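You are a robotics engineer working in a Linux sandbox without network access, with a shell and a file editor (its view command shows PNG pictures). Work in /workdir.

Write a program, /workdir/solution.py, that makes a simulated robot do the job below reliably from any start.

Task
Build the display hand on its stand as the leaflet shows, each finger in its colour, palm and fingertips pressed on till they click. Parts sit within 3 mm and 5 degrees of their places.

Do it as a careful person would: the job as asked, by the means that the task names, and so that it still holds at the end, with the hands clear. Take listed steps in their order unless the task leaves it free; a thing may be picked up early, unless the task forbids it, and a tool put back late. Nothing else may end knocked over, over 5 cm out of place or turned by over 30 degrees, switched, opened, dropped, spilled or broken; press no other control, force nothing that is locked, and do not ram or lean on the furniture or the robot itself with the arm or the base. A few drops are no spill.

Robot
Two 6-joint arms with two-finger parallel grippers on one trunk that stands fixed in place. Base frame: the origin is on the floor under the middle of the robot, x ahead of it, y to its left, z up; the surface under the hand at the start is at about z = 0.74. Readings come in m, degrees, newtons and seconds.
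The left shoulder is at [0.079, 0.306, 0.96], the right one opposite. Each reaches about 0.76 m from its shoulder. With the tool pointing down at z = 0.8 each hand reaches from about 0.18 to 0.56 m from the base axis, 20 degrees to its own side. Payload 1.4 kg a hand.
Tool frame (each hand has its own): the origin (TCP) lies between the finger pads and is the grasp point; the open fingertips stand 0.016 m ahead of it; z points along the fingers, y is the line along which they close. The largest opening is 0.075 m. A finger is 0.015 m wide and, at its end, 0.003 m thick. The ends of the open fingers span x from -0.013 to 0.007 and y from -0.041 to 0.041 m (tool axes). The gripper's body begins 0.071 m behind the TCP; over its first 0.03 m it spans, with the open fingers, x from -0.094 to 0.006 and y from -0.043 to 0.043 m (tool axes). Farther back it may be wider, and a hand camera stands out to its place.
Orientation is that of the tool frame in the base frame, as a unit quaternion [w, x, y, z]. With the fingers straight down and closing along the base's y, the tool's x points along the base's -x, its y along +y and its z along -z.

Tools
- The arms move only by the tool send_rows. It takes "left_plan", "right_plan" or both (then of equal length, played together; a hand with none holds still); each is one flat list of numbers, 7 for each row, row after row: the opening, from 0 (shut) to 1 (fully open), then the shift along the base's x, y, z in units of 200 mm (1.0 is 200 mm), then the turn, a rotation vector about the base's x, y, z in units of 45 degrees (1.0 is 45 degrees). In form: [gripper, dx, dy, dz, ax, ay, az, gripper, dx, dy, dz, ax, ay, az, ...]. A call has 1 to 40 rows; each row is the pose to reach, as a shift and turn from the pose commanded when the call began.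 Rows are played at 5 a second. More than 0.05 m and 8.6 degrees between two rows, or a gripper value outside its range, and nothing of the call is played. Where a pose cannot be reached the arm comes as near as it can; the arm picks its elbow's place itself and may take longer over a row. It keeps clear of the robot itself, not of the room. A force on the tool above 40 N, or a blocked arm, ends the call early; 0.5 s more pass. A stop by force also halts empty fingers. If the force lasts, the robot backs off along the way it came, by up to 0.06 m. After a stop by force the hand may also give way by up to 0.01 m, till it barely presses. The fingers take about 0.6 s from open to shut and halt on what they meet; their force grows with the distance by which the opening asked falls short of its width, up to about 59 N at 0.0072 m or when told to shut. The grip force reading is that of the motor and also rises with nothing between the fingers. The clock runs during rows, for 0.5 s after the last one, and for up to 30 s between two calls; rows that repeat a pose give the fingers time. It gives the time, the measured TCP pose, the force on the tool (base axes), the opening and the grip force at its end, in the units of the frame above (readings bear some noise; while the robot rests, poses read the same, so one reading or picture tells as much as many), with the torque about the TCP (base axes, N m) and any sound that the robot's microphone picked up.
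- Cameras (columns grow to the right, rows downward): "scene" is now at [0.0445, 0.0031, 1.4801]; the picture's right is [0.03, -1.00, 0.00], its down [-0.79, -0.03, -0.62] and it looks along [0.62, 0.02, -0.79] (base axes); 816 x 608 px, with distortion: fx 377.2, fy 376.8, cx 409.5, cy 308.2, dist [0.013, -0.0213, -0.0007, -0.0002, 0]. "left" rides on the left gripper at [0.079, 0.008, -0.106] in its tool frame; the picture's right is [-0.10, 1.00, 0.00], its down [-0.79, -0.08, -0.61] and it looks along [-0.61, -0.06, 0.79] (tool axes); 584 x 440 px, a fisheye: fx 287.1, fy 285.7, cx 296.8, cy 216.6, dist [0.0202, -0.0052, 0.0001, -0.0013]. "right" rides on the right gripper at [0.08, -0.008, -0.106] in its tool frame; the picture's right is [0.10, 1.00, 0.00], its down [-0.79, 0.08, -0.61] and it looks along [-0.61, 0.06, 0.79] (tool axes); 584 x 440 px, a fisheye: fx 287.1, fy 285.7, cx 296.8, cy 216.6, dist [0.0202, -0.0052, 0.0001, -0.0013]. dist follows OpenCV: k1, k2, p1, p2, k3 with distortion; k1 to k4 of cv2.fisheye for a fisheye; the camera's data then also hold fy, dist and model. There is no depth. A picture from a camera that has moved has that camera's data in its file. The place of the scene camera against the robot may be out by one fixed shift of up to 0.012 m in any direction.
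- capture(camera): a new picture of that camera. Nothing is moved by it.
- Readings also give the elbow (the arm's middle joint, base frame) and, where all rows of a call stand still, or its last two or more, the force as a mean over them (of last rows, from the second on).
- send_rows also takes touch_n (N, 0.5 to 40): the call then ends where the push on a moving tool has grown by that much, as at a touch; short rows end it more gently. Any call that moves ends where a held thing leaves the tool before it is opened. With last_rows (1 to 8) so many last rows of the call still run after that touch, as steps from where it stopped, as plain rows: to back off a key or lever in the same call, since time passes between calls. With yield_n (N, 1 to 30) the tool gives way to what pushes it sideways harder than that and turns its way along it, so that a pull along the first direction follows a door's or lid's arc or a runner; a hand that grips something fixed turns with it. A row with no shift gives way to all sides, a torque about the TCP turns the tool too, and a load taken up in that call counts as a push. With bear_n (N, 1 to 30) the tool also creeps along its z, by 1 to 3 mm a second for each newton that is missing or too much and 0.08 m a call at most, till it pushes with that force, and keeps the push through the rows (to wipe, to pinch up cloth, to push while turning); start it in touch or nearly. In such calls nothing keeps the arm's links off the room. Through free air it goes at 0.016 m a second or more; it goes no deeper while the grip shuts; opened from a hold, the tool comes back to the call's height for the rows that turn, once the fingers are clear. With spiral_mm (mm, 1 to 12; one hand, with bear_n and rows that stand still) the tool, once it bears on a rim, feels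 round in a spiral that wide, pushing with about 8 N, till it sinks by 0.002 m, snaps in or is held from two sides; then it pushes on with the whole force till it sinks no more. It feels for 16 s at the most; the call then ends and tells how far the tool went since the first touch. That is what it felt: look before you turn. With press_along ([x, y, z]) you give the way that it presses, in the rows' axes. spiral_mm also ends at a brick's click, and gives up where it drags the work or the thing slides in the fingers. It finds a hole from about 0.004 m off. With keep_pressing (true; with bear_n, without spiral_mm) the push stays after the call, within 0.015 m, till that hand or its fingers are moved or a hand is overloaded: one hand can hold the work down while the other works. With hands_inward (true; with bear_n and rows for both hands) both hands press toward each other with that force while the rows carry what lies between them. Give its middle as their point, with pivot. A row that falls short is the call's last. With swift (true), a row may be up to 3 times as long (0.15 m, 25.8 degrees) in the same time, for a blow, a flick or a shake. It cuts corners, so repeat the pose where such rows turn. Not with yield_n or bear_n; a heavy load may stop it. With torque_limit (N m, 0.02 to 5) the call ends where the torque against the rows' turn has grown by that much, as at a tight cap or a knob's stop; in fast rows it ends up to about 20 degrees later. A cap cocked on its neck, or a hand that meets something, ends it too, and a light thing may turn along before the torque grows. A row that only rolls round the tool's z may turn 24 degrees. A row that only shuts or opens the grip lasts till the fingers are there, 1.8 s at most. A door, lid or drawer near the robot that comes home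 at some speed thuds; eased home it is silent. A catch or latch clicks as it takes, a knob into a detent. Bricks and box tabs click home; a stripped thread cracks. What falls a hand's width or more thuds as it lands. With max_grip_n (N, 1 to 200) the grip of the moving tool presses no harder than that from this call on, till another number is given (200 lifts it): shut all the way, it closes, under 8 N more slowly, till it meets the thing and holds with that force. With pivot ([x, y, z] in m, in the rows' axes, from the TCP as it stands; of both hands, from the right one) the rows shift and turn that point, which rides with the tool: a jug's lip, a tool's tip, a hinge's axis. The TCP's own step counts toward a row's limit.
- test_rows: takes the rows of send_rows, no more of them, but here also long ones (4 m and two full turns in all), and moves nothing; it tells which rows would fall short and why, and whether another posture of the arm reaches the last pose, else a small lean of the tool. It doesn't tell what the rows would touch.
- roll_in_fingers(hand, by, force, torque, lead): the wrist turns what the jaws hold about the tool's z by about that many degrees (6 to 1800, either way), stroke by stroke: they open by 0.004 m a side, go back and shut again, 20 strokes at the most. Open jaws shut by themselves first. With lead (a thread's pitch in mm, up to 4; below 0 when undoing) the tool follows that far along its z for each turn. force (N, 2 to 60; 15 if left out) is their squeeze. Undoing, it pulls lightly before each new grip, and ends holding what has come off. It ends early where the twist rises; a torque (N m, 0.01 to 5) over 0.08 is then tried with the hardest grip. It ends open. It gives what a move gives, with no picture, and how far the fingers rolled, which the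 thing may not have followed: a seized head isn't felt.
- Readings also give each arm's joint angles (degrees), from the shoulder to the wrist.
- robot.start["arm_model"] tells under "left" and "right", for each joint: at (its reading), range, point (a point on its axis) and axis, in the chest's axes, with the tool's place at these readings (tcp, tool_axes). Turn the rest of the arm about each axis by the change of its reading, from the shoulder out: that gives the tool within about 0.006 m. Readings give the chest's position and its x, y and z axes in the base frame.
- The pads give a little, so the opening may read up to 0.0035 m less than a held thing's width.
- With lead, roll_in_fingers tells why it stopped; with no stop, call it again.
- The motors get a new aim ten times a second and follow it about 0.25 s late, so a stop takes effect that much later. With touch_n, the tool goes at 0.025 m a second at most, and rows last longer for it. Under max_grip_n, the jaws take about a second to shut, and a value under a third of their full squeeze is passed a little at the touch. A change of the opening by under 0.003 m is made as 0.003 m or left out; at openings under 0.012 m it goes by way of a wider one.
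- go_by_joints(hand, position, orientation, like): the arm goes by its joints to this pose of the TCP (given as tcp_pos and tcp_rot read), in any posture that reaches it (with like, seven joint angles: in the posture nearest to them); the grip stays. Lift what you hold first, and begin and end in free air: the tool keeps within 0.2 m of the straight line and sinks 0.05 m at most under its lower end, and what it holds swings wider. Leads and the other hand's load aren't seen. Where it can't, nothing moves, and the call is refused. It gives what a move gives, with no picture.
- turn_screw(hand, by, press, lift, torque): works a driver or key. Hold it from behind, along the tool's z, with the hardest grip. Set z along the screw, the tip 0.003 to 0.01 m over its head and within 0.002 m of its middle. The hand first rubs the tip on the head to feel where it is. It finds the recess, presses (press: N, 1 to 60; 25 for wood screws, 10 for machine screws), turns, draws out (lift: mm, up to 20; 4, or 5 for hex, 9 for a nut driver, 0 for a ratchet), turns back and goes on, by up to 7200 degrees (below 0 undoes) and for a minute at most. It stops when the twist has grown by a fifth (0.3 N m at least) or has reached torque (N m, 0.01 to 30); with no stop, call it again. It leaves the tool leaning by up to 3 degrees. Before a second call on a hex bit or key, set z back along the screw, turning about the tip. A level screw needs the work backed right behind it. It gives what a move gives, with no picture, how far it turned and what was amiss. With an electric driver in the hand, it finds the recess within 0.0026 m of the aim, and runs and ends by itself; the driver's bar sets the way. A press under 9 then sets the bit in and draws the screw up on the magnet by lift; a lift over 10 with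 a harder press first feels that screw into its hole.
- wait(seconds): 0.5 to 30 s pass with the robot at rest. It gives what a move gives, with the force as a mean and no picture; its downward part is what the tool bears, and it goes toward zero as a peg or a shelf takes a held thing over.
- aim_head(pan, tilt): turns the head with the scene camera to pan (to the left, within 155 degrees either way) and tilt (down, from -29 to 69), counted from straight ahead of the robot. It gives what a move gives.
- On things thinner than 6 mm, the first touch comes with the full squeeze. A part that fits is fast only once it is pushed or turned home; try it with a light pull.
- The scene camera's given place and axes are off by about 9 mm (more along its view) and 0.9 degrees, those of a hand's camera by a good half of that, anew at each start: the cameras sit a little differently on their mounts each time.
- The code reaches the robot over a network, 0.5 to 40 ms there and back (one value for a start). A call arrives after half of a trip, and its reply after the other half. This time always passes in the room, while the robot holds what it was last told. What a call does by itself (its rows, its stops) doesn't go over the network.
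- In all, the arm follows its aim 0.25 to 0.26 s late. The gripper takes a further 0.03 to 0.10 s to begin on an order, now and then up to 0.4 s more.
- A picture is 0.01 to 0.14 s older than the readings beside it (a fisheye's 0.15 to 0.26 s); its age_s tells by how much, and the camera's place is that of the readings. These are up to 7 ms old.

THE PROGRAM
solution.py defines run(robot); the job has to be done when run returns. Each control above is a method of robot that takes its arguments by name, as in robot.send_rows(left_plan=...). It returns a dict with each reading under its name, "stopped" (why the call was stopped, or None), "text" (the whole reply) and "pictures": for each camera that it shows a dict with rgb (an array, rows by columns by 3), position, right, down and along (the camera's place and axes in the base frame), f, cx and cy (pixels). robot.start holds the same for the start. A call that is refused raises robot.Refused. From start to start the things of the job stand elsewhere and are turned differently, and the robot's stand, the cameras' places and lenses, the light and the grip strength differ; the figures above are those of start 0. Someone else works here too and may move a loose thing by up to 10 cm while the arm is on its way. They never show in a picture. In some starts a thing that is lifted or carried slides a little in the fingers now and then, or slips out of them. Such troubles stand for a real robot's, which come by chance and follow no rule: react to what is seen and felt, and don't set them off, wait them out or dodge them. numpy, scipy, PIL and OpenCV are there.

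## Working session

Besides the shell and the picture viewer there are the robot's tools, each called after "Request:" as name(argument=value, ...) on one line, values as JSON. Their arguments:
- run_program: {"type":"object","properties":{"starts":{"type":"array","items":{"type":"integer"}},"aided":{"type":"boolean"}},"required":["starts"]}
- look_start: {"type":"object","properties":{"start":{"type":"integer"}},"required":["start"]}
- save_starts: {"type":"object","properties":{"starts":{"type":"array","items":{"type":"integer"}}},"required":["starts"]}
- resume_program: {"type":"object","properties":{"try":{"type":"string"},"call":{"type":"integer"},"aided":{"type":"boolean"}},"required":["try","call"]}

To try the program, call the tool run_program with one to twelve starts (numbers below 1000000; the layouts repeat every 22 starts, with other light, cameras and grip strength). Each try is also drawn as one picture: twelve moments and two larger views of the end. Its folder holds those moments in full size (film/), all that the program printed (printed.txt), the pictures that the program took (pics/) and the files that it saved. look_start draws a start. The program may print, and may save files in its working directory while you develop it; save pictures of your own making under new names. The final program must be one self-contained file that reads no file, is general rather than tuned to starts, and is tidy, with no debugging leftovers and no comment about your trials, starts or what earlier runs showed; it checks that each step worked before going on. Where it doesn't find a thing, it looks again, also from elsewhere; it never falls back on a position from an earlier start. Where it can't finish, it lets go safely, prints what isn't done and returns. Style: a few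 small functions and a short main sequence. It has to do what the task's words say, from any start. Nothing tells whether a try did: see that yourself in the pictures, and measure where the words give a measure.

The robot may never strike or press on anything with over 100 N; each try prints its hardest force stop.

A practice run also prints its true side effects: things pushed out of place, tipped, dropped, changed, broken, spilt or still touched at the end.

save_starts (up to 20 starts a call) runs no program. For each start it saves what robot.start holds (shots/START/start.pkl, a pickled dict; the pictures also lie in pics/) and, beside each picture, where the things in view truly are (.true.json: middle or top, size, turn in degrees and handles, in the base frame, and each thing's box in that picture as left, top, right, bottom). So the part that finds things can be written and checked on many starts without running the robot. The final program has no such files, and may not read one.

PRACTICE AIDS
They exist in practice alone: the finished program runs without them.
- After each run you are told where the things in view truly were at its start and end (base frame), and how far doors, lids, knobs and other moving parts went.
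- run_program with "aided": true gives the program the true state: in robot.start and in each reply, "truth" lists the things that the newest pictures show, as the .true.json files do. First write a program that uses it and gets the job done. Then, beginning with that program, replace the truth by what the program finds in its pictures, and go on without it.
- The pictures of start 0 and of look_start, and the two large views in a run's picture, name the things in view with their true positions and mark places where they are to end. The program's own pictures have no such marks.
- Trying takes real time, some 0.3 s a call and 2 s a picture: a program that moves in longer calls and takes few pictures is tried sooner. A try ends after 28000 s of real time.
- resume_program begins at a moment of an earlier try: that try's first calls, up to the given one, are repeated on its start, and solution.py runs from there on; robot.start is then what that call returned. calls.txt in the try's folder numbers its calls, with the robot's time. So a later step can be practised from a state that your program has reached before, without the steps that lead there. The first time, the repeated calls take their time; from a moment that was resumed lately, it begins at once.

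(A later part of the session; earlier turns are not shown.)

```bash
cd /workdir && ls && wc -l src/*.py && cat mk.sh && cat e52.py && ls runs 2>/dev/null | tail -20
```

```text
__pycache__
att.txt
ba.py
body.pkl
dbg.py
dev.py
e1.py
e2.py
e3.py
e30.py
e4.py
e40.py
e41.py
e42.py
e43.py
e50.py
e51.py
e52.py
ed.py
exp_head.py
final_v7.py
final_v8.py
flip_023_start11.pkl
flip_023_start12.pkl
gaps.pkl
gaps2.pkl
kin.py
mk.sh
models.py
mont.py
o.sh
off.py
old_route.py
pics
plan23.txt
plan24a.txt
plan24b.txt
plan25a.txt
plan25b.txt
plot.py
probe.py
res.py
runs
s.sh
shapefit.py
shots
solution.py
src
src_v1
src_v2
src_v3
src_v4
src_v5
src_v6
src_v7
src_v8
start0
sum.sh
t1.py
t10.py
t11.py
t12.py
t13.py
t14.py
t15.py
t16.py
t17.py
t18.py
t19.py
t2.py
t20.py
t21.py
t22.py
t23.py
t24.py
t25.py
t26.py
t27.py
t28.py
t29.py
t3.py
t30.py
t31.py
t32.py
t33.py
t34.py
t35.py
t36.py
t37.py
t38.py
t39.py
t4.py
t40.py
t41.py
t42.py
t43.py
t44.py
t45.py
t46.py
t47.py
t48.py
t49.py
t5.py
t50.py
t51.py
t52.py
t53.py
t54.py
t55.py
t56.py
t57.py
t58.py
t59.py
t6.py
t60.py
t61.py
t62.py
t63.py
t64.py
t65.py
t66.py
t67.py
t68.py
t7.py
t70.py
t71.py
t71a.txt
t71b.txt
t72.py
t73.py
t74.py
t75.py
t8.py
t80.py
t81.py
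t82.py
t82a.txt
t82b.txt
t83.py
tips.sh
v
vis.py
where.json
  194 src/a_base.py
  629 src/b_see.py
  284 src/c_move.py
  202 src/d_plan.py
  422 src/e_job.py
 1731 total
#!/bin/bash
# mk.sh [experiment.py]: builds the development solution.py
cd /workdir; cat src/*.py dbg.py shapefit.py $1 dev.py > solution.py; python3 -m py_compile solution.py
def EXPERIMENT(robot):
    rng=np.random.default_rng(int(abs(robot.start['left_tcp_pos'][0])*1e4)); when=[0]+sorted(rng.choice(np.arange(2,18),2,replace=False)); n=[0]
    rf=Builder.refresh; ad=Builder.advance; inadv=[False]
    def advance(s,seats): inadv[0]=True; ad(s,seats)
    def refresh(s):
        rf(s)
        if not inadv[0]: return
        inadv[0]=False; done=sum(isinstance(t.parent,Thing) for t in s.things.values())
        if when and done>=when[0]:
            when.pop(0); st=s.things['stand']; others=s.world.cloud(*[t for t in s.things.values() if t.bearer() is st])
            for _ in range(200):
                a=rng.uniform(0,6.28); T=frame(rng.uniform(.05,.09)*np.array([np.cos(a),np.sin(a),0]))@st.pose()
                if cKDTree(others).query(apply(T,st.skin))[0].min()>.01 and T[0,3]<.54: break
            else: return
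            P('  INJECT stand shift',(T-st.pose())[:2,3]); st.pivot=frame((T-st.pose())[:3,3])@st.pivot
    Builder.refresh=refresh; Builder.advance=advance
    _run0(robot)
_run0=run
044_start121
044_start122
044_start123
044_start124
044_start125
044_start126
044_start127
044_start128
044_start129
044_start130
044_start131
044_start133
045_start121
046_start12
047_start88
047_start89
047_start90
047_start92
047_start95
047_start96
```

```bash
cd /workdir && cat src/e_job.py
```

```text
# ---------------------------------------------------------------- the job

# Poses for the right hand from which its camera surveys the table: x, y, z, yaw, lean.
VIEWS = [(0.28, -0.32, 0.95, 0, 0), (0.32, -0.12, 0.97, 60, 5), (0.44, -0.2, 0.99, -25, 25), (0.36, -0.34, 0.94, 40, -5)]
# Where a part is tried, in mm from its pin, till it goes on.
SEARCH = [(0, 0), (0, 0), (0, 2.5), (0, -2.5), (2.5, 0), (-2.5, 0)]
# Rounds of pushes, in newtons, for the parts that have to click.
PUSHES = {"palm": [(9, 22, 28, 33), (28, 33, 36)], "fingertip": [(9, 17), (17, 22, 28), (22, 28, 33), (28, 33, 33)]}
HAND_ROOM = box((-80, 80), (-22, 22), (55, 205))


class Seat(NamedTuple):
    """Where a part ends on its support, and how far above that it meets its pin (all in mm)."""
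    part: str
    support: Thing
    x: float
    z: float
    entry: float

    @property
    def clicks(self):
        return self.part in PUSHES

    def places(self, thing):
        """The palm fits either way round, but its thumb must not end behind the fingers, where no hand gets at it."""
        tight = self.support.name == "palm"
        spare = 0 if self.clicks else self.entry - (12 if tight else 30)
        poses = [self.support.pose() @ frame(np.array([self.x, 0, self.z]) * MM, turn(z=yaw)) for yaw in (0, np.pi)]
        return [Place(T, (self.entry + 20) * MM, spare * MM, (5 if tight else 14) * MM, 22 * self.clicks, 180 if thing.round else 40)
                for T in (poses[:1] if thing.round else [T for T in poses if T[0, 0] > -0.6])]

    def occupant(self, things):
        return next((thing for thing in things.values() if thing.parent is self.support and thing.name.startswith(self.part)
                     and abs(thing.local()[0, 3] / MM - self.x) < 10), None)


def leaflet(things):
    """The leaflet's steps, each a list of seats."""
    stand, palm, wrist = things["stand"], things["palm"], PLATE + CUFF_HEIGHT
    steps = [[Seat(part, stand, 0, z, TENON_TOP - z)]
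             for part, z in (("cuff", PLATE), ("wrist ring", wrist), ("palm", wrist + RING_HEIGHT))]
    steps += [[Seat(f"{kind} {colour} segment", palm, x, foot + sum(lengths[:row]), sum(lengths[row:]) + PIN_STUB)
               for colour, (x, foot, lengths) in DIGITS.items() if row < len(lengths)] for row, kind in enumerate(("long", "short"))]
    tips = [Seat("fingertip", palm, x, foot + sum(lengths), PIN_STUB) for x, foot, lengths in DIGITS.values()]
    return steps + [sorted(tips, key=lambda seat: seat.z)]


class Shifted(Exception):
    """The stand is no longer where a move was planned for."""


class Threading:
    """Brings a held part down its pin to target, its final pose on the support."""

    def __init__(self, arm, seat, target, way):
        self.arm, self.thing, self.seat, self.target, self.way, self.entry = arm, arm.load, seat, target, way, seat.entry * MM

    def confirm_plan(self):
        if np.linalg.norm((self.seat.support.pose() @ self.target - self.way.place.T)[:3, 3]) > 25 * MM:
            raise Shifted

    def look(self, camera):
        shown = self.arm.world.look(camera)
        self.confirm_plan()
        return shown

    def approach(self):
        self.confirm_plan()
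        self.arm.travel(self.way.hover)
        self.thing.unsettle(1)
        self.look(self.arm.hand)

    def offset(self):
        return (inverse(self.seat.support.pose() @ self.target) @ self.thing.pose())[:3, 3]

    def tool_at(self, offset):
        """The tool's pose with the part upright at an offset from its target."""
        return self.seat.support.pose() @ self.target @ frame(offset) @ inverse(self.thing.local())

    def go_to(self, height):
        self.arm.line(self.tool_at(height * UP))

    def align(self, aside):
        """Corrects the part's place and lean just over the pin by the pictures; true if they showed enough to go on."""
        def support_shown():
            return self.seat.support.bearer() in map(Thing.bearer, shown)

        shown = set()
        for _ in range(4):
            self.thing.unsettle(0.3)
            shown.update(self.look(self.arm.hand))
            if self.seat.clicks or not support_shown():
                shown.update(self.look("scene"))
            leans = self.thing.pose()[2, 2] < np.cos(2.5 * DEG)
            if leans:
                self.go_to(self.entry + 7 * MM)
            mouth = self.tool_at(np.r_[np.multiply(aside, MM), self.entry])
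            if self.arm.nudge(self.thing.local()[:3, 3], mouth, 0.9 * MM, dipping=True)[0] < 0.9 * MM and not leans:
                break
        return support_shown() and (self.thing.round or self.thing in shown)

    def press_home(self):
        """Pushes ever harder till the part clicks, unless it strays or isn't on its pin."""
        start = self.offset()[:2]
        for forces in PUSHES[self.seat.part]:
            for force in forces:
                if self.arm.push(self.tool_at(np.r_[start, self.offset()[2]]), force):
                    return True
                if np.linalg.norm(self.offset()[:2] - start) > 5 * MM or self.offset()[2] < -4 * MM:
                    return False
            if self.offset()[2] > self.entry - 3.5 * MM:
                return False
            self.arm.regrip()
        return False

    def attempt(self, aside):
        """True if the part went down its pin as far as planned and, where it has to, clicked."""
        if self.offset()[2] < self.entry - 2 * MM:
            self.go_to(self.entry + 20 * MM)
        self.go_to(self.entry + 7 * MM)
        if not self.align(aside):
            return False
        mouth = self.thing.local()[:3, 3]
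        self.arm.dip(mouth, self.offset()[2] - self.entry + 5 * MM)
        if self.offset()[2] > self.entry - 4 * MM:
            self.arm.wiggle(mouth)
        if self.offset()[2] > self.entry + 3 * MM:
            return False
        if self.seat.entry == PIN_STUB:
            return self.press_home()
        self.go_to(max(self.way.height, self.entry - 15 * MM))
        if self.offset()[2] > self.entry - 6 * MM:
            return False
        self.go_to(self.way.height)
        return not self.seat.clicks or self.press_home()


class Builder:
    """The skills of the job."""

    def __init__(self, robot):
        self.world = World(robot)
        self.things = self.world.things
        self.arms = {hand: Arm(robot, self.world, hand) for hand in SIDE}
        self.area = None

    def use(self, hand):
        """The arm of that hand, with the other one out of its way."""
        for arm in self.arms.values():
            if arm.hand != hand:
                arm.park()
        return self.arms.get(hand)

    def overview(self):
        self.use(None)
        return self.world.look("scene")

    def view(self, hand, x, y, z, yaw, lean):
        arm = self.use(hand)
        for height in (z, z + 0.05):
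            q = arm.reach(frame((x, -y * SIDE[hand], height), tool_axes(-yaw * DEG * SIDE[hand], lean * DEG)))
            if q is not None and arm.room(q, self.world.cloud()) > 0.02:
                arm.travel(q)
                return self.world.look(hand)

    def survey(self):
        """Finds the parts, and learns the arms' errors from a few views."""
        self.use(None)
        sight = self.world.sight("scene")
        self.world.fixtures = sight.upright_card()
        sight.study()
        for hand, view in itertools.product(SIDE, VIEWS):
            self.view(hand, *view)
        self.find([self.things["stand"]])
        self.area = ConvexHull([t.middle()[:2] for t in self.things.values() if t.known]).equations
        for thing in self.things.values():
            thing.may_lie = True

    def find(self, things):
        """Looks with the head and then with the hands till the place of one of these things is known."""
        def found():
            return [thing for thing in things if thing.known and not thing.lost]

        for look in [self.overview] + [partial(self.view, hand, *view) for hand, view in itertools.product(SIDE, VIEWS)] + [self.overview]:
            if not found():
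                look()
        if not found():
            raise Stuck(f"the {things[0].name} can't be found")
        return found()

    def stops(self, thing, avoiding=None):
        """Places on a few empty spots among the parts, handy for either arm or for both."""
        grid = np.mgrid[0.2:0.7:0.015, -0.6:0.6:0.015].reshape(2, -1).T
        grid = grid[(grid @ self.area[:, :2].T + self.area[:, 2]).max(1) < 0]
        room = cKDTree(self.world.cloud(thing)[:, :2]).query(grid)[0]
        for other, distance in [(self.things["stand"], 0.1)] + [(avoiding, 0.22)] * bool(avoiding):
            room = np.minimum(room, np.linalg.norm(grid - other.middle()[:2], axis=1) - distance)
        room -= abs(thing.skin[:, 0]).max()
        far = np.array([np.linalg.norm(grid - shoulder(hand)[:2], axis=1) for hand in SIDE])
        spots, free = [], room > min(0.025, room.max() / 2)
        for unhandy in (abs(far - 0.38).max(0), *abs(far - 0.38), abs(far - 0.38).max(0), *abs(far - 0.3)):
            if free.any():
                spots.append(grid[free][(np.minimum(room, 0.08) - 0.5 * unhandy)[free].argmax()])
                free &= np.linalg.norm(grid - spots[-1], axis=1) > 0.06
        return [Place(frame(np.r_[spot, 0]) @ rest) for spot in spots for rest in thing.stop_poses()]

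    def take(self, arm, move):
        """Picks a thing up; false if it isn't where it was thought to be, or the fingers get no hold of it."""
        def shows():
            return thing in self.world.look(arm.hand) or thing in self.world.look("scene")

        def moved():
            change = inverse(way.place.T) @ thing.pose()
            return np.linalg.norm(change[:3, 3]) > 5 * MM or np.linalg.norm(rotvec(change)) > 10 * DEG

        def tool():
            return thing.pose() @ inverse(way.place.T) @ way.tool

        thing, way = move.thing, move.take
        _, point, width = move.grip.hold.on(thing)
        arm.opening = min(width + way.place.play, OPEN)
        arm.travel(way.hover)
        measured = shows()
        if moved():
            return False
        if measured or len(thing.failures) > 1 and not thing.lost:
            arrived = arm.line(raised(tool(), 1 * MM))
            shows()
            if arrived and not moved() and arm.nudge(GRIP_POINT, tool(), 1.5 * MM)[-1] < 4 * MM:
                arm.pick(thing, point, width)
            if not arm.load:
                arm.grip(width + way.place.play)
            arm.rise(way.place.rise)
        if not arm.load:
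            thing.failures.append(move.grip)
        self.world.look(arm.hand)
        return bool(arm.load)

    def set_down(self, arm, way, target):
        thing = arm.load
        arm.travel(way.hover)
        thing.unsettle(1)
        self.world.look(arm.hand)
        arm.line(target @ inverse(thing.local()))
        arm.release(way.place.play)
        thing.lay(frame((thing.middle() - apply(way.place.T, thing.solids[0].middle)) * (1, 1, 0)) @ way.place.T, 3)
        arm.rise(way.place.rise)
        self.world.look(arm.hand)

    def thread(self, arm, move, seat, target):
        """Puts the held part on its seat; it stays in the hand if it won't go on, or if the stand has been moved."""
        thing, way, threading = move.thing, move.put, Threading(arm, seat, target, move.put)
        try:
            threading.approach()
            if not any(map(threading.attempt, SEARCH)):
                thing.failures.append(move.grip)
                threading.go_to(way.place.rise)
                if threading.offset()[2] > threading.entry:
                    return
                print(f"The {thing.name} sticks on its pin and may not be home.")
        except Shifted:
            return
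        except Slipped:
            if np.linalg.norm(threading.offset()[:2]) > 5 * MM:
                raise
        felt = bool(arm.load)
        arm.release(way.place.play)
        thing.put(seat.support, target, [0.4, 0.4, 6 if seat.clicks and not felt else 2, 0.5, 0.5, 0 if thing.round else 2])
        arm.rise(way.place.rise - way.height)
        if felt:
            self.world.look(arm.hand)
        elif self.unseen([thing]):
            thing.drop()
        elif thing.gap() > 3 * MM:
            thing.put(None, thing.pose(), [1, 1, 1, 1, 1, 1])

    def unseen(self, parts):
        """Looks at fitted parts from before or behind the hand, and gives those that don't show."""
        middle, across = np.mean([part.middle() for part in parts], 0), heading(self.things["stand"].pose()[:3, 1])
        cloud, views = self.world.cloud(), []
        for arm, yaw, lean in itertools.product(self.arms.values(), range(0, 360, 20), (25, 40)):
            tool = frame(middle, tool_axes(across + yaw * DEG, lean * DEG)) @ frame(-0.12 * UP)
            q = arm.reach(tool)
            if q is not None and arm.room(q, cloud) > 0.02:
                views.append((posture_cost(q, tool) + 2 * np.sin(yaw * DEG) ** 2 - lean / 40, arm.hand, q))
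        for _, hand, q in sorted(views, key=lambda view: view[0])[:9:4]:
            if parts:
                self.use(hand).travel(q)
                fits = self.world.look(hand)
                parts = [part for part in parts if fits.get(part, 0) < 0.45 or part.gap() < -4 * MM]
        return parts

    def check(self, seats):
        """True unless a part that was felt to go onto one of these seats doesn't show there but on the table."""
        unseen = self.unseen([seat.occupant(self.things) for seat in seats])
        for part in unseen:
            part.lost = True
            self.overview()
            part.lost = False
            if part.parent:
                print(f"The {part.name} went onto its pin but doesn't show in the pictures.")
        return all(part.parent for part in unseen)

    def carry(self, move, seat=None):
        """Makes one move, onto a seat or to a stop on the table; a part that doesn't get there is put back."""
        arm, thing = self.use(move.grip.hand), move.thing
        target = move.put.tool @ inverse(move.take.tool) @ move.take.place.T
        on_support = inverse(seat.support.pose()) @ target if seat else None
        try:
            try:
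                if self.take(arm, move):
                    self.thread(arm, move, seat, on_support) if seat else self.set_down(arm, move.put, target)
            finally:
                if arm.load:
                    self.set_down(arm, move.take, move.take.place.T)
                    self.overview()
        except Slipped:
            arm.release(5 * MM)
            thing.drop()
            arm.rise(20 * MM)
            self.world.robot.wait(seconds=3)

    def drag(self, thing, arm, stages):
        """Draws a thing along under the shut fingertips."""
        place = thing.middle()
        self.use(arm.hand).opening = 0
        arm.travel(arm.reach(stages[0], 0))
        self.world.look(arm.hand)
        shift = frame(thing.middle() - place)
        if not thing.lost and np.linalg.norm(shift[:3, 3]) < 15 * MM:
            arm.line(shift @ stages[1])
            arm.line(shift @ stages[-1], 0.008)
            arm.rise(HOVER)
            thing.lay(frame((stages[-1] - stages[1])[:3, 3] / 2) @ thing.pose(), 25)
            self.world.look(arm.hand)

    def blocker(self, thing, possible):
        """The nearest loose part that keeps something from being possible for a thing, if any does."""
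        others = sorted((t for t in self.world.loose() if t.known and t is not thing), key=lambda t: np.linalg.norm(t.middle() - thing.middle()))
        if possible(self.world.cloud(thing, *others)) and not possible(self.world.cloud(thing)):
            return next(other for n, other in enumerate(others) if possible(self.world.cloud(thing, *others[:n + 1])))

    def free(self, thing):
        """Gets at a thing that no grip reaches: clears away a neighbour that is in the way, or drags it. False if it can't."""
        arms = self.arms.values()
        blocker = self.blocker(thing, partial(grips_at, arms, thing, thing.pose()))
        if not blocker and (drag := first_drag(arms, thing, self.world.cloud(thing))):
            self.drag(thing, *drag)
            return True
        blocker = blocker or self.blocker(thing, partial(first_drag, arms, thing))
        move = blocker and plan(arms, blocker, self.stops(blocker, thing), [], self.world.cloud(blocker), True)
        if move:
            self.carry(move)
        return bool(move)

    def refresh(self):
        """Looks over the table again if something wasn't where it had been."""
        if any(thing.lost for thing in self.things.values()):
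            self.overview()
        self.find([self.things["stand"]])

    def clear_site(self):
        """Fetches the finger parts that the finished hand would make hard to get at."""
        arms, stand = self.arms.values(), self.things["stand"]
        finished = np.vstack([stand.skin, HAND_ROOM.skin(8 * MM)])
        for thing in [t for t in self.world.loose() if t.known and t.radius < 15 * MM and t.round]:
            for _ in range(5):
                site = np.vstack([self.world.fixtures, apply(stand.pose(), finished)])
                if any(way.cost < 1.2 for way in ways(arms, thing, holds(thing), Place(thing.pose()), site).values()):
                    break
                move = plan(arms, thing, self.stops(thing), [], self.world.cloud(thing), True)
                if move:
                    self.carry(move)
                elif not self.free(thing):
                    break
                self.refresh()
                self.find([thing])

    def parts_for(self, seat):
        return self.find([thing for thing in self.world.loose() if thing.name.startswith(seat.part)])

    def advance(self, seats):
        """Makes one move toward filling one of the seats."""
        self.refresh()
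        for askew, seat in itertools.product((False, True), seats):
            parts = self.parts_for(seat)
            goals = seat.places(parts[0])
            for detours in (False, True):
                moves = [plan(self.arms.values(), thing, goals, self.stops(thing) * detours, self.world.cloud(thing), askew) for thing in parts]
                move = min(filter(None, moves), key=lambda m: m.cost, default=None)
                if move and (detours or move.cost < REGRIP_COST):
                    return self.carry(move, seat if any(move.put.place is goal for goal in goals) else None)
        if not any(self.free(thing) for seat in seats for thing in self.parts_for(seat)):
            raise Stuck(f"the {seats[0].part} can't be reached")

    def empty(self, seats):
        return [seat for seat in seats if not seat.occupant(self.things)]

    def do_step(self, seats):
        """Fills the seats of one step and checks them."""
        for _ in range(10 + 4 * len(seats)):
            if self.empty(seats):
                self.advance(self.empty(seats))
            elif self.check(seats):
                return
        raise Stuck("a part doesn't go on")


def run(robot):
    builder = Builder(robot)
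    steps = leaflet(builder.things)
    try:
        builder.survey()
        builder.clear_site()
        for seats in steps:
            builder.do_step(seats)
    except (Stuck, robot.Refused) as trouble:
        print(f"Stopped: {trouble}. Not fitted: {', '.join(seat.part for seat in builder.empty(sum(steps, [])))}.")
    with suppress(Stuck, robot.Refused):
        builder.use(None)
```

```bash
cd /workdir && cat src/b_see.py
```

```text
# ---------------------------------------------------------------- pictures

WOOD = np.array([215.0, 160, 115])
GAMMA = 1.4
# colour: (range of hue, least saturation, how far outside the true outline its edge shows in px)
COLOURS = {"red": ((-12, 15), 0.68, 0), "orange": ((15, 30), 0.74, 0), "yellow": ((30, 52), 0.72, 0),
           "green": ((75, 135), 0.45, 0), "teal": ((155, 187), 0.45, -0.2), "blue": ((190, 222), 0.45, -0.22),
           "purple": ((255, 335), 0.38, 0), "white": (None, None, -0.1), "dark": (None, None, -0.15)}


def white_balance(rgb):
    """The gains that give the table's wood its standard colour."""
    pixels = rgb[::3, ::3].reshape(-1, 3) + 1.0
    r, g, b = pixels.T
    wood = (r > 90) & (r > 1.08 * g) & (g > 1.02 * b) & (r < 1.9 * g) & (r < 3.2 * b) & (r > 1.3 * b) & (r < 254)
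    return (WOOD / np.median(pixels[wood], 0) if wood.sum() > 500 else np.ones(3)).astype(np.float32)


def sample(image, uv):
    uv = uv.astype(np.float32)
    return cv2.remap(image, uv[..., 0], uv[..., 1], cv2.INTER_LINEAR, borderMode=cv2.BORDER_REPLICATE)


class Picture:
    """One picture with its lens. Points are given in the camera's axes."""

    def __init__(self, shot, gain):
        self.fisheye, self.k = shot["model"] == "fisheye", np.array(shot["dist"], float)
        self.focal, self.centre = np.array([shot["f"], shot["fy"]]), np.array([shot["cx"], shot["cy"]])
        self.size = np.array(shot["rgb"].shape[1::-1])
        self.rgb = shot["rgb"] * gain / np.float32(255)
        self.linear = self.rgb ** np.float32(GAMMA)
        self.hsv = cv2.split(cv2.cvtColor(cv2.GaussianBlur(self.rgb, (0, 0), 0.7), cv2.COLOR_RGB2HSV))
        self.masks = {}

    def pixels(self, X):
        k = self.k
        if self.fisheye:
            r = np.hypot(X[..., 0], X[..., 1]) + 1e-12
            angle = np.arctan2(r, X[..., 2])
            a = np.minimum(angle ** 2, 1.8)
            scale = angle * (1 + a * (k[0] + a * (k[1] + a * (k[2] + a * k[3])))) / r
            return X[..., :2] * scale[..., None] * self.focal + self.centre
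        m = X[..., :2] / X[..., 2:]
        a = np.minimum((m * m).sum(-1, keepdims=True), 2.2)
        skew = 2 * m * (m @ k[[3, 2]])[..., None] + a * k[[3, 2]]
        return (m * (1 + a * (k[0] + a * (k[1] + a * k[4]))) + skew) * self.focal + self.centre

    def rays(self, uv):
        m = (uv - self.centre) / self.focal
        for _ in range(5):
            r = np.linalg.norm(m, axis=-1, keepdims=True) + 1e-12
            ray = np.concatenate([m / r * np.sin(r), np.cos(r)] if self.fisheye else [m, np.ones_like(r)], -1)
            m = m + (uv - self.pixels(ray)) / self.focal
        return unit(ray)

    def slopes(self, X, normals):
        """How far the pixels of X move along their normals for each twist of the thing."""
        moved = self.pixels(X + 1e-5 * np.eye(3)[:, None]) - self.pixels(X)
        g = (moved * normals).sum(-1).T / 1e-5
        return np.hstack([g, np.cross(X, g)])

    def shows(self, uv):
        inside = ((uv > 5) & (uv < self.size - 6)).all(-1)
        return inside & (np.linalg.norm(uv - self.centre, axis=-1) < (290 if self.fisheye else np.inf))

    def mask(self, colour, lax=False):
        """Where a colour shows; if lax, also where it may show in shade or sheen."""
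        if (colour, lax) not in self.masks:
            hue, saturation, value = self.hsv
            if colour == "dark":
                mask = (value < 0.45) & (saturation * value < 0.16)
            elif colour == "white":
                mask = (value > 0.42 - 0.12 * lax) * np.clip((0.42 - saturation) / 0.14, 0, 1)
            elif colour == "wood":
                mask = (hue > 12) & (hue < 42) & (saturation > 0.25) & (saturation < 0.72) & (value > 0.35)
            else:
                (low, high), least, _ = COLOURS[colour]
                wider, paler, darkest = (6, 0.05, 0.12) if high < 60 else (25, 0.25, 0.06)
                mask = (hue - low + wider * lax) % 360 < high - low + 2 * wider * lax
                mask = mask & (saturation > least - paler * lax) & (value > darkest) | (value < 0.08) & (lax and colour == "blue")
            self.masks[colour, lax] = mask.astype(np.float32)
        return self.masks[colour, lax]

    def blobs(self, colour):
        """The middle and the area of each patch of a colour."""
        mask = cv2.morphologyEx(self.mask(colour), cv2.MORPH_CLOSE, np.ones((3, 3)))
        outlines = cv2.findContours(mask.astype(np.uint8), cv2.RETR_LIST, cv2.CHAIN_APPROX_NONE)[0]
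        moments = [cv2.moments(o) for o in outlines if cv2.contourArea(o, True) < -10]
        return [(np.array([m["m10"], m["m01"]]) / m["m00"], m["m00"]) for m in moments]

    def outline(self, corners):
        """Points along the outline of a convex piece, their pixels and their outward normals."""
        ahead = unit(corners.mean(0))
        depth = corners @ ahead
        if depth.min() < 0.005 or ahead[2] < 0.3:
            return np.zeros((0, 3)), np.zeros((0, 2)), np.zeros((0, 2))
        right = unit(np.array([ahead[2], 0, -ahead[0]]))
        flat = corners @ np.array([right, np.cross(ahead, right)]).T / depth[:, None] * self.focal[0]
        start = cv2.convexHull(flat.astype(np.float32), returnPoints=False)[:, 0]
        end = np.roll(start, -1)
        run = np.r_[0, np.cumsum(np.linalg.norm(flat[end] - flat[start], axis=1) + 1e-9)]
        count = int(np.clip(run[-1] / 2.5, 20, 200))
        at = np.interp((np.arange(count) + 0.5) / count * run[-1], run, np.arange(len(run)))
        first, last = corners[start[at.astype(int)]], corners[end[at.astype(int)]]
        return self.along(first + (last - first) * (at % 1)[:, None], last - first)

    def along(self, X, tangents):
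        uv = self.pixels(X)
        return X, uv, unit(self.pixels(X + 1e-4 * unit(tangents)) - uv)[:, ::-1] * (1, -1)

    def match(self, colour, uv, normals, reach):
        """The shift at which an outline best holds a colour and has none of it outside, and how well."""
        step = max(1, reach / 14)
        shifts = np.mgrid[-reach:reach + 0.1:step, -reach:reach + 0.1:step].reshape(2, -1).T
        band = np.clip(np.ptp(uv, axis=0).max() / 12, 1.5, 3 + step) * normals
        at, masks = uv + shifts[:, None], (self.mask(colour), self.mask(colour, lax=True))
        scores = np.maximum(*((sample(mask, at - band) - sample(mask, at + band)).mean(1) for mask in masks))
        near = scores >= scores.max() - 0.03
        near &= np.linalg.norm(shifts - shifts[scores.argmax()], axis=1) <= 3 * step
        return scores.max(), shifts[near].mean(0)

    def edges(self, colour, uv, normals, reach):
        """How far out along each normal the edge of a colour lies; nan where there is none."""
        t = np.arange(-reach - 2, reach + 2.01, 0.5)
        line = uv[:, None] + normals[:, None] * t[:, None]
        profile, member = sample(self.linear, line), sample(self.mask(colour), line)
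        inner = (profile * member[..., None]).sum((0, 1)) / (member.sum() + 1e-9)
        outer = profile[:, -2:].mean(1)
        contrast = unit(inner + 1e-9) * (colour != "dark") - outer / np.sqrt((outer ** 2).sum(1, keepdims=True) + 0.01)
        level = (profile * unit(contrast + 1e-9)[:, None]).sum(2)
        fall = cv2.filter2D(level, -1, np.array([[1, 2, 2, 0, -2, -2, -1]]) / 5)[:, 3:-3]
        crests = fall[:, 1:-1] * (fall[:, 1:-1] >= np.maximum(fall[:, :-2], fall[:, 2:]))
        k = (crests * (1 - 0.4 * (t[4:-4] / (reach + 0.5)) ** 2)).argmax(1) + 1
        rows = np.arange(len(k))
        before, peak, after = fall[rows, k - 1], fall[rows, k], fall[rows, k + 1]
        offset = t[k + 3] + np.clip((before - after) / np.minimum(before - 2 * peak + after, -1e-9) / 4, -0.5, 0.5)
        held = sample(self.mask(colour, lax=True), uv[:, None] + normals[:, None] * (offset[:, None] - (2, 3))[..., None]).max(1)
        sound = (crests[rows, k - 1] > 0.02) & (held > 0.4)
        return np.where(sound, offset - COLOURS[colour][2], np.nan)


# ---------------------------------------------------------------- the filter

class Belief:
    """Mean and covariance of the small corrections to all poses and to the arms' models."""

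    def __init__(self):
        self.x, self.P = np.zeros(0), np.zeros((0, 0))

    def block(self, spread):
        first = len(self.x)
        self.x, self.P = np.pad(self.x, (0, len(spread))), np.pad(self.P, (0, len(spread)))
        self.fade(slice(first, len(self.x)), 0, spread)
        return slice(first, len(self.x))

    def state(self):
        return self.x.copy(), self.P.copy()

    def fade(self, block, keep, spread):
        """Keeps a share of what is known of a block and adds noise to it."""
        self.x[block] *= keep
        self.P[block] *= keep
        self.P[:, block] *= keep
        self.P[block, block] += np.diag(np.square(spread))

    def fuse(self, prior, H, b):
        """One Gauss-Newton step from a prior, with evidence H, b linearised at the present mean."""
        x, P = prior
        used = np.flatnonzero(np.diag(H))
        H = H[np.ix_(used, used)]
        gain = np.linalg.solve(np.eye(len(used)) + H @ P[np.ix_(used, used)], H @ P[used])
        P = P - P[:, used] @ gain
        self.P = (P + P.T) / 2
        self.x = x + self.P[:, used] @ (b[used] + H @ (self.x - x)[used])


class Node:
    """A frame that rides on a parent, or on the room; the filter corrects it about a pivot."""

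    def __init__(self, belief):
        self.belief, self.block = belief, belief.block(np.zeros(6))
        self.parent, self.pivot, self.rest = None, np.eye(4), np.eye(4)

    def put(self, parent, T, spread, pivot=None):
        """Sets the frame anew in its parent's axes; spread is in mm and degrees."""
        self.parent, self.pivot = parent, frame(T[:3, 3] if pivot is None else pivot)
        self.rest = inverse(self.pivot) @ T
        self.loosen(spread, keep=0)

    def loosen(self, spread, keep=1):
        self.belief.fade(self.block, keep, np.multiply(spread, [MM] * 3 + [DEG] * 3))

    def local(self):
        x = self.belief.x[self.block]
        return self.pivot @ frame(x[:3], turn(*x[3:])) @ self.rest

    def pose(self):
        return self.parent.pose() @ self.local() if self.parent else self.local()

    def twists(self):
        """The frame's twist in the room for each of the filter's corrections."""
        J = self.parent.twists() if self.parent else np.zeros((6, len(self.belief.x)))
        pivot = self.pivot @ frame(self.belief.x[self.block][:3])
        J[:, self.block] = adjoint(self.parent.pose() @ pivot if self.parent else pivot)
        return J


class ArmModel:
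    """Where a tool truly is: its readings corrected for the base, joint offsets, flex, play and a passing rest."""
    FLEX = np.radians([0, 0.04, 0.02, 0.5, 0.7, 0])
    REST = np.radians([0.08, 0.06, 0.06, 0.12, 0.12, 0.15])

    def __init__(self, belief, hand, q):
        self.belief, self.hand, self.q, self.sides = belief, hand, q, np.zeros(6)
        self.base = belief.block([10 * MM] * 3 + [1 * DEG] * 2)
        self.errors = belief.block(np.r_[[2 * DEG] * 6, np.radians([0, 0.08, 0.1, 0.3, 0.5, 0.5]), [0.15 * DEG] * 6, self.REST])
        self.moved_to(q)

    def moved_to(self, q):
        keep = 0.9 * np.exp(-np.linalg.norm(q - self.q) / 0.4)
        self.belief.fade(slice(self.errors.stop - 6, self.errors.stop), keep, self.REST * np.sqrt(1 - keep ** 2))
        self.q, self.torque, self.sides = q, gravity_torque(self.hand, q), self.sides_at(q)

    def came_from(self, q):
        """Notes the way by which the joints made the last stretch to their readings."""
        now, self.q = self.q, q
        self.q, self.sides = now, self.sides_at(now)

    def sides_at(self, q):
        """On which side of its play each joint lies: where gravity holds it, else behind its last motion."""
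        trailing = np.clip(self.sides - (q - self.q) / (0.15 * DEG), -1, 1)
        return np.clip(trailing + gravity_torque(self.hand, q) / 0.08, -1, 1)

    def slack(self, torque, sides):
        offset, flex, play, rest = self.belief.x[self.errors].reshape(4, 6)
        return offset + (self.FLEX + flex) * torque + play * sides + rest

    def footing(self):
        x, at = self.belief.x[self.base], shoulder(self.hand)
        return frame(at + x[:3], turn(*x[3:])) @ frame(-at)

    def pose(self):
        return self.footing() @ forward(self.hand, self.q + self.slack(self.torque, self.sides))[0]

    def twists(self):
        _, points, axes = forward(self.hand, self.q + self.slack(self.torque, self.sides))
        joints = adjoint(self.footing()) @ np.hstack([np.cross(points, axes), axes]).T
        J = np.zeros((6, len(self.belief.x)))
        J[:, self.base] = adjoint(frame(apply(self.footing(), shoulder(self.hand))))[:, :5]
        J[:, self.errors] = np.hstack([joints, joints * self.torque, joints * self.sides, joints])
        return J

    def solids(self, width, from_hand):
        """The arm's pieces and their poses; from its own hand camera only the gripper shows."""
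        T, points, _ = forward(self.hand, self.q + self.slack(self.torque, self.sides))
        placed = [(solid, T @ frame([0, side * width / 2, 0])) for side in (1, -1) for solid in FINGER_SOLIDS[side]]
        placed += [(solid, T) for solid in GRIPPER_SOLIDS[:1 if from_hand else None]]
        for link, a, b in zip([] if from_hand else LINK_SOLIDS, points[1:], points[2:]):
            placed.append((link, frame(a, turn(z=heading(b - a)) @ turn(y=np.arccos(unit(b - a)[2])))))
        return [(solid, self.footing() @ T) for solid, T in placed]

    def readings_for(self, T, exact=True):
        """The joint readings at which the tool is truly at T; None beyond the arm's length."""
        q = joints_for(self.hand, inverse(self.footing()) @ T)
        if q is None or not exact:
            return None if q is None else q - self.slack(0, 0)
        torque = gravity_torque(self.hand, q)
        return q - self.slack(torque, self.sides_at(q - self.slack(torque, self.sides)))


class Thing(Node):
    """A part of the kit. Its frame lies under its middle, with z up as it stands in the finished hand."""

    def __init__(self, belief, name, colour, solids):
        super().__init__(belief)
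        self.name, self.colour, self.solids = name, colour, solids
        self.skin = np.vstack([solid.skin() for solid in solids])
        self.radius, self.height = solids[0].corners[:, 1].max(), solids[0].corners[:, 2].max()
        self.round, self.weight = len(solids) == 1, PALM_WEIGHT * (name == "palm")
        self.known = self.lost = False
        self.may_lie, self.may_have_toppled, self.failures = colour == "blue", False, []

    def middle(self):
        return apply(self.pose(), self.solids[0].middle)

    def bearer(self):
        """The stand for a fitted part, else the thing itself."""
        return self.parent.bearer() if isinstance(self.parent, Thing) else self

    def gap(self):
        """How far a fitted part shows above its seat."""
< truncated lines 295-376 >
...se(self.camera.pose())
        return view @ thing.pose(), adjoint(view) @ (thing.twists() - self.camera.twists())

    def sight_roughly(self, ignored):
        """Looks for each thing, the largest first, as far around its place as the filter leaves open."""
        eye, found, solids = self.camera.pose()[:3, 3], [], self.solids_in_view()
        known = [thing for thing in self.things if thing.known and not thing.lost and thing not in ignored]
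        for thing in sorted(known, key=lambda t: np.linalg.norm(t.middle() - eye) / t.solids[0].reach):
            T, J = self.relative(thing)
            X, uv, normals, share = self.contour(thing, T, solids)
            if share < 0.3 or len(uv) < 12 or np.linalg.norm(T[:3, 3]) > (0.55 if self.picture.fisheye else 2):
                continue
            if share > 0.7:
                self.expected.add(thing)
            G = self.picture.slopes(np.tile(X.mean(0), (2, 1)), np.eye(2)) @ J
            doubt = np.sqrt(np.linalg.eigvalsh(G @ self.belief.P @ G.T)[1])
            score, shift = self.picture.match(self.colour(thing), uv, normals, np.clip(3.5 * doubt, 2, 60))
            if score > (0.55 if doubt > 3 else 0.4) and (share > 0.55 or doubt < 3):
                found.append(thing)
                if doubt > 1:
                    weight = (1 + 0.015 * np.ptp(uv, axis=0).max()) ** -2
                    self.belief.fuse((self.belief.x, self.belief.P), weight * G.T @ G, weight * G.T @ shift)
                    solids = self.solids_in_view()
        return found

    def evidence(self, colour, X, uv, normals, reach):
        """What the edges near an outline say of its twist, allowing for an unknown blur and shift; and their fit."""
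        offsets = self.picture.edges(colour, uv, normals, reach)
        trust = np.where((apply(self.camera.pose(), X)[:, 2] < TABLE + 3 * MM) & (colour == "dark"), 0.2, 1)
        weights = trust * np.nan_to_num(1 / (1 + (offsets / (0.4 * reach)) ** 2) ** 2)
        A = np.hstack([self.picture.slopes(X, normals), normals, np.ones((len(X), 1))])
        weighted = A.T * weights / 0.5 ** 2
        H, b = weighted @ A + np.diag([0] * 6 + [0.2 ** -2] * 3), weighted @ np.nan_to_num(offsets)
        K = H[:6, 6:] @ np.linalg.inv(H[6:, 6:])
        return H[:6, :6] - K @ H[6:, :6], b[:6] - K @ b[6:], weights.sum() / trust.sum()

    def sight_closely(self, things, prior, reaches=(5, 3, 2, 2)):
        for reach in reaches:
            H, b, solids, self.fits = np.zeros_like(prior[1]), np.zeros_like(prior[0]), self.solids_in_view(), {}
            for thing in things:
                T, J = self.relative(thing)
                X, uv, normals, _ = self.contour(thing, T, solids)
                if len(uv) >= 10:
                    Ht, bt, self.fits[thing] = self.evidence(self.colour(thing), X, uv, normals, reach)
                    H, b = H + J.T @ Ht @ J, b + J.T @ bt
            self.belief.fuse(prior, H, b)

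    def try_pose(self, thing, T, solids):
        """Slides and spins a pose on the table till its outline lies on the picture's edges."""
        view = inverse(self.camera.pose())
        for reach in (4, 3, 2, 2):
            X, uv, normals, share = self.contour(thing, view @ T, solids)
            if share < 0.55 or len(uv) < 10:
                return 0, T
            H, b, fit = self.evidence(thing.colour, X, uv, normals, reach)
            pivot = frame(apply(T, thing.solids[0].middle))
            J = adjoint(view @ pivot)[:, [0, 1, 2, 5]]
            x = np.linalg.solve(J.T @ H @ J + np.diag([1e4, 1e4, 1e5, 30]), J.T @ b)
            T = pivot @ frame(x[:3], turn(z=x[3])) @ inverse(pivot) @ T
        return fit if sample(self.picture.mask("wood"), uv[None] + 4 * normals).mean() > 0.4 else 0, T

    def candidates(self, thing):
        """(fit, pose) for each patch of its colour that could be this thing on the table, and isn't the leaflet or a fitted part."""
        camera, solids = self.camera.pose(), self.solids_in_view()
        rests, out = thing.resting_poses(), []
        elsewhere = self.world.cloud(*(other for other in self.things if other.parent is None or other.bearer() is thing)) - camera[:3, 3]
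        for middle, area in self.picture.blobs(thing.colour):
            ray = camera[:3, :3] @ self.picture.rays(middle)
            span = (TABLE + thing.height / 2 - camera[2, 3]) / min(ray[2], -1e-3)
            spot, size = camera[:3, 3] + span * ray, thing.solids[0].reach / span * self.picture.focal[0]
            if not (0.25 < area / size ** 2 < 8 and 0.1 < spot[0] < 0.9 and abs(spot[1]) < 0.75):
                continue
            if np.linalg.norm(np.cross(elsewhere, ray), axis=1).min(initial=1) < 8 * MM:
                continue
            guesses = []
            for rest in rests:
                T = frame(np.r_[spot[:2], 0]) @ rest
                _, uv, normals, share = self.contour(thing, inverse(camera) @ T, [])
                if share > 0.55:
                    score, shift = self.picture.match(thing.colour, uv, normals, np.ceil(0.3 * size))
                    ray = camera[:3, :3] @ self.picture.rays(middle + shift)
                    moved = camera[:3, 3] + (spot[2] - camera[2, 3]) / ray[2] * ray
                    guesses.append((score, frame(moved - spot) @ T))
            guesses = sorted((g for g in guesses if g[0] > 0.4), key=lambda g: -g[0])[:6]
            out += sorted((self.try_pose(thing, T, solids) for _, T in guesses), key=lambda c: -c[0])[:1]
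        return out

    def recover(self, missing):
        """Gives patches that nothing explains to the missing things that they fit best."""
        offers = [(fit, thing, T) for thing in missing for fit, T in self.candidates(thing)
                  if fit > (0.8 if self.picture.fisheye and not thing.round else 0.55)]
        near = lambda thing, T: 0.1 * min(np.linalg.norm((thing.pose() - T)[:2, 3]), 0.2) / 0.2 * thing.known
        found = []
        for fit, thing, T in sorted(offers, key=lambda o: near(*o[1:]) - o[0]):
            spot = apply(T, thing.solids[0].middle)
            if thing.name == "stand" and thing.known:
                if np.linalg.norm(thing.middle() - spot) > 0.15:
                    continue
                T = T @ frame(R=turn(z=np.pi * (T[:3, 0] @ thing.pose()[:3, 0] < 0)))
            if thing not in found and all(np.linalg.norm(other.middle() - spot) > 0.75 * (other.radius + thing.radius)
                                          for other in self.things if other.known and not other.lost and other.bearer() is not thing):
                T[2, 3] = TABLE - (thing.solids[0].corners @ T[2, :3]).min()
                thing.lay(T, 20)
                found.append(thing)
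        return found

    def reconsider(self, thing):
        """Tries the other ways in which a round thing may lie."""
        spot, solids = frame(thing.middle() * (1, 1, 0)), self.solids_in_view()
        tried = [self.try_pose(thing, T, solids) for T in [thing.pose()] + [spot @ T for T in thing.resting_poses()[::3]]]
        scores = [fit - np.linalg.norm(apply(T, thing.solids[0].middle) - thing.middle()) / 0.05 for fit, T in tried]
        fit, T = tried[np.argmax(scores)]
        if fit > 0.6 and max(scores) > scores[0] + 0.1:
            thing.lay(T, 3)
        return fit > 0.6

    def sight_all(self, state, shifted=(), ignored=()):
        """Corrects the filter from a state, allowing for some things to have shifted; gives those that show."""
        self.belief.x, self.belief.P = state[0].copy(), state[1].copy()
        for thing in shifted:
            thing.unsettle(4)
        prior, found = self.belief.state(), self.sight_roughly(ignored)
        self.sight_closely(found, prior)
        return found

    def misfits(self, least):
        return {thing for thing in self.things if self.fits.get(thing, thing not in self.expected) < least}

    def study(self):
        """Corrects the filter by all that shows, looks for what is missing, and tells how well each thing fits."""
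        state = self.belief.state()
        found, doubtful = self.sight_all(state), self.misfits(0.45)
        if doubtful:
            bearers = {t.bearer() for t in doubtful} - {t.bearer() for t, fit in self.fits.items() if fit > 0.6}
            found = self.sight_all(state, doubtful | bearers)
            ignored = self.misfits(0.45) | self.misfits(0.6) & doubtful
            self.sight_all(state, doubtful - ignored | bearers & {t.bearer() for t in doubtful - ignored}, ignored)
        fits, again = self.fits, []
        for thing in self.things:
            if thing in self.expected and thing.parent is None:
                if thing in found and thing.may_have_toppled and fits.get(thing, 0) < 0.75 and self.reconsider(thing):
                    again.append(thing)
                thing.lost = thing not in [*fits, *again]
        again += self.recover([thing for thing in self.things if thing.lost or not thing.known])
        for thing in found:
            thing.lost = False
        self.sight_closely(again, self.belief.state(), (3, 2))
        self.fits = {**fits, **self.fits}
        for thing in self.fits:
            thing.unsettle(0.1)
        return self.fits

    def upright_card(self):
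        """Points over the leaflet, whose foot is the lower edge of a large white patch at the back."""
        mask = cv2.morphologyEx((self.picture.mask("white") > 0.5).astype(np.uint8), cv2.MORPH_CLOSE, np.ones((5, 5)))
        cv2.drawContours(mask, cv2.findContours(mask, cv2.RETR_EXTERNAL, cv2.CHAIN_APPROX_SIMPLE)[0], -1, 1, -1)
        mask = cv2.morphologyEx(mask, cv2.MORPH_OPEN, np.ones((61, 31)))
        camera = self.camera.pose()
        rays = self.picture.rays(np.argwhere(mask[:-1, ::4] > mask[1:, ::4])[:, ::-1] * (4.0, 1)) @ camera[:3, :3].T
        feet = camera[:3, 3] + rays * (TABLE - camera[2, 3]) / rays[:, 2:]
        feet = feet[(feet[:, 0] > 0.55) & (feet[:, 0] < 0.95) & (abs(feet[:, 1]) < 0.7)]
        return (feet[:, None] + np.arange(0, 0.26, 0.01)[:, None] * UP).reshape(-1, 3)

    def measure_mount(self, width):
        """Corrects a hand camera's place on its gripper by the outline of the two open fingers."""
        at = np.arange(0.1, len(FINGER) - 1, 0.125)
        steps = np.diff(FINGER, axis=0)[at.astype(int)]
        points = (FINGER[at.astype(int)] + steps * (at % 1)[:, None]) * MM + (0, width / 2, 0)
        points, steps = np.vstack([points, points * (1, -1, 1)]), np.vstack([-steps, steps * (1, -1, 1)])
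        prior, view = self.belief.state(), inverse(self.camera.local())
        X, _, normals = self.picture.along(apply(view, points), steps @ view[:3, :3].T)
        shifts = np.mgrid[-16:17:2, -16:17:2, -20:21:2].reshape(3, -1).T * MM
        uv = self.picture.pixels(X[::2] - (shifts @ view[:3, :3].T)[:, None])
        light = np.minimum(cv2.GaussianBlur(self.picture.hsv[2], (0, 0), 1.5), 0.6)
        scores = (sample(light, uv + 3 * normals[::2]) - sample(light, uv - 3 * normals[::2])).mean(1)
        self.belief.x[self.camera.block][:3] += shifts[(scores - 0.4 * np.linalg.norm(shifts, axis=1)).argmax()]
        for reach in (5, 3, 2, 2):
            view = inverse(self.camera.local())
            H, b, fit = self.evidence("dark", *self.picture.along(apply(view, points), steps @ view[:3, :3].T), reach)
            J = adjoint(inverse(self.camera.pose())) @ (self.camera.parent.twists() - self.camera.twists())
            self.belief.fuse(prior, J.T @ H @ J, J.T @ b)
        return fit


def kit(belief):
    """All things of the job, by name."""
    things = [Thing(belief, "stand", "dark", STAND_SHAPE), Thing(belief, "cuff", "teal", CUFF_SHAPE),
              Thing(belief, "wrist ring", "dark", RING_SHAPE), Thing(belief, "palm", "white", PALM_SHAPE)]
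    for colour, (_, _, lengths) in DIGITS.items():
        things += [Thing(belief, f"{kind} {colour} segment", colour, [bead(diameter, length, 2)])
                   for kind, diameter, length in zip(("long", "short"), (20.8, 19.05), lengths)]
    things += [Thing(belief, f"fingertip {n + 1}", "blue", TIP_SHAPE) for n in range(len(DIGITS))]
    return {thing.name: thing for thing in things}


def tool_reading(reading, hand):
    w, x, y, z = reading[hand + "_tcp_rot"]
    return frame(reading[hand + "_tcp_pos"], Rotation.from_quat([x, y, z, w]).as_matrix())


def joint_reading(reading, hand):
    """The joint angles, sharpened by the finer reading of the tool's position."""
    sign = -SIDE[hand]
    q = np.radians(np.delete(reading[hand + "_joint angles"], 2) - (0, 0, 0, 0, 90, 0)) * (sign, 1, 1, 1, sign, sign)
    T, points, axes = forward(hand, q)
    J = np.cross(axes, T[:3, 3] - points).T
    return q + J.T @ np.linalg.solve(J @ J.T + 0.02 * np.eye(3), reading[hand + "_tcp_pos"] - T[:3, 3])


def camera_reading(shot):
    U, _, V = np.linalg.svd(np.array([shot["right"], shot["down"], shot["along"]]).T)
    return frame(shot["position"], U @ V)


class World:
    """All that is known of the things, the arms and the cameras."""

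    def __init__(self, robot):
        self.robot, self.belief = robot, Belief()
        self.reading = start = robot.start
        shots = start["pictures"]
        self.things, self.fixtures = kit(self.belief), np.zeros((0, 3))
        self.gains = {name: white_balance(shot["rgb"]) for name, shot in shots.items()}
        self.cameras = {name: Node(self.belief) for name in shots}
        self.cameras["scene"].put(None, camera_reading(shots["scene"]), [10, 10, 10, 0.7, 0.7, 0.7])
        self.arms = {hand: ArmModel(self.belief, hand, joint_reading(start, hand)) for hand in SIDE}
        for hand, arm in self.arms.items():
            mount = inverse(tool_reading(start, hand)) @ camera_reading(shots[hand])
            self.cameras[hand].put(arm, mount, [5, 5, 5, 0.3, 0.3, 0.3])
            self.sight(hand, shots[hand]).measure_mount(start[hand + "_width"])

    def take(self, reading):
        self.reading = reading
        for hand, arm in self.arms.items():
            q = joint_reading(reading, hand)
            if abs(q - arm.q).max() > 0.05 * DEG:
                arm.moved_to(q)

    def loose(self):
        """The parts that are still on the table."""
        return [thing for thing in self.things.values() if thing.parent is None and thing.name != "stand"]

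    def cloud(self, *without):
        """Points all over the things that the arms have to keep clear of."""
        return np.vstack([self.fixtures] + [apply(t.pose(), t.skin) for t in self.things.values() if t.known and t not in without])

    def look(self, name):
        return self.sight(name).study()

    def sight(self, name, shot=None):
        shot = shot or self.robot.capture(camera=name)["pictures"][name]
        view = inverse(self.cameras[name].pose())
        screens = [(solid, view @ T) for hand, arm in self.arms.items() for solid, T in arm.solids(self.reading[hand + "_width"], hand == name)]
        return Sight(self, Picture(shot, self.gains[name]), self.cameras[name], screens)
```

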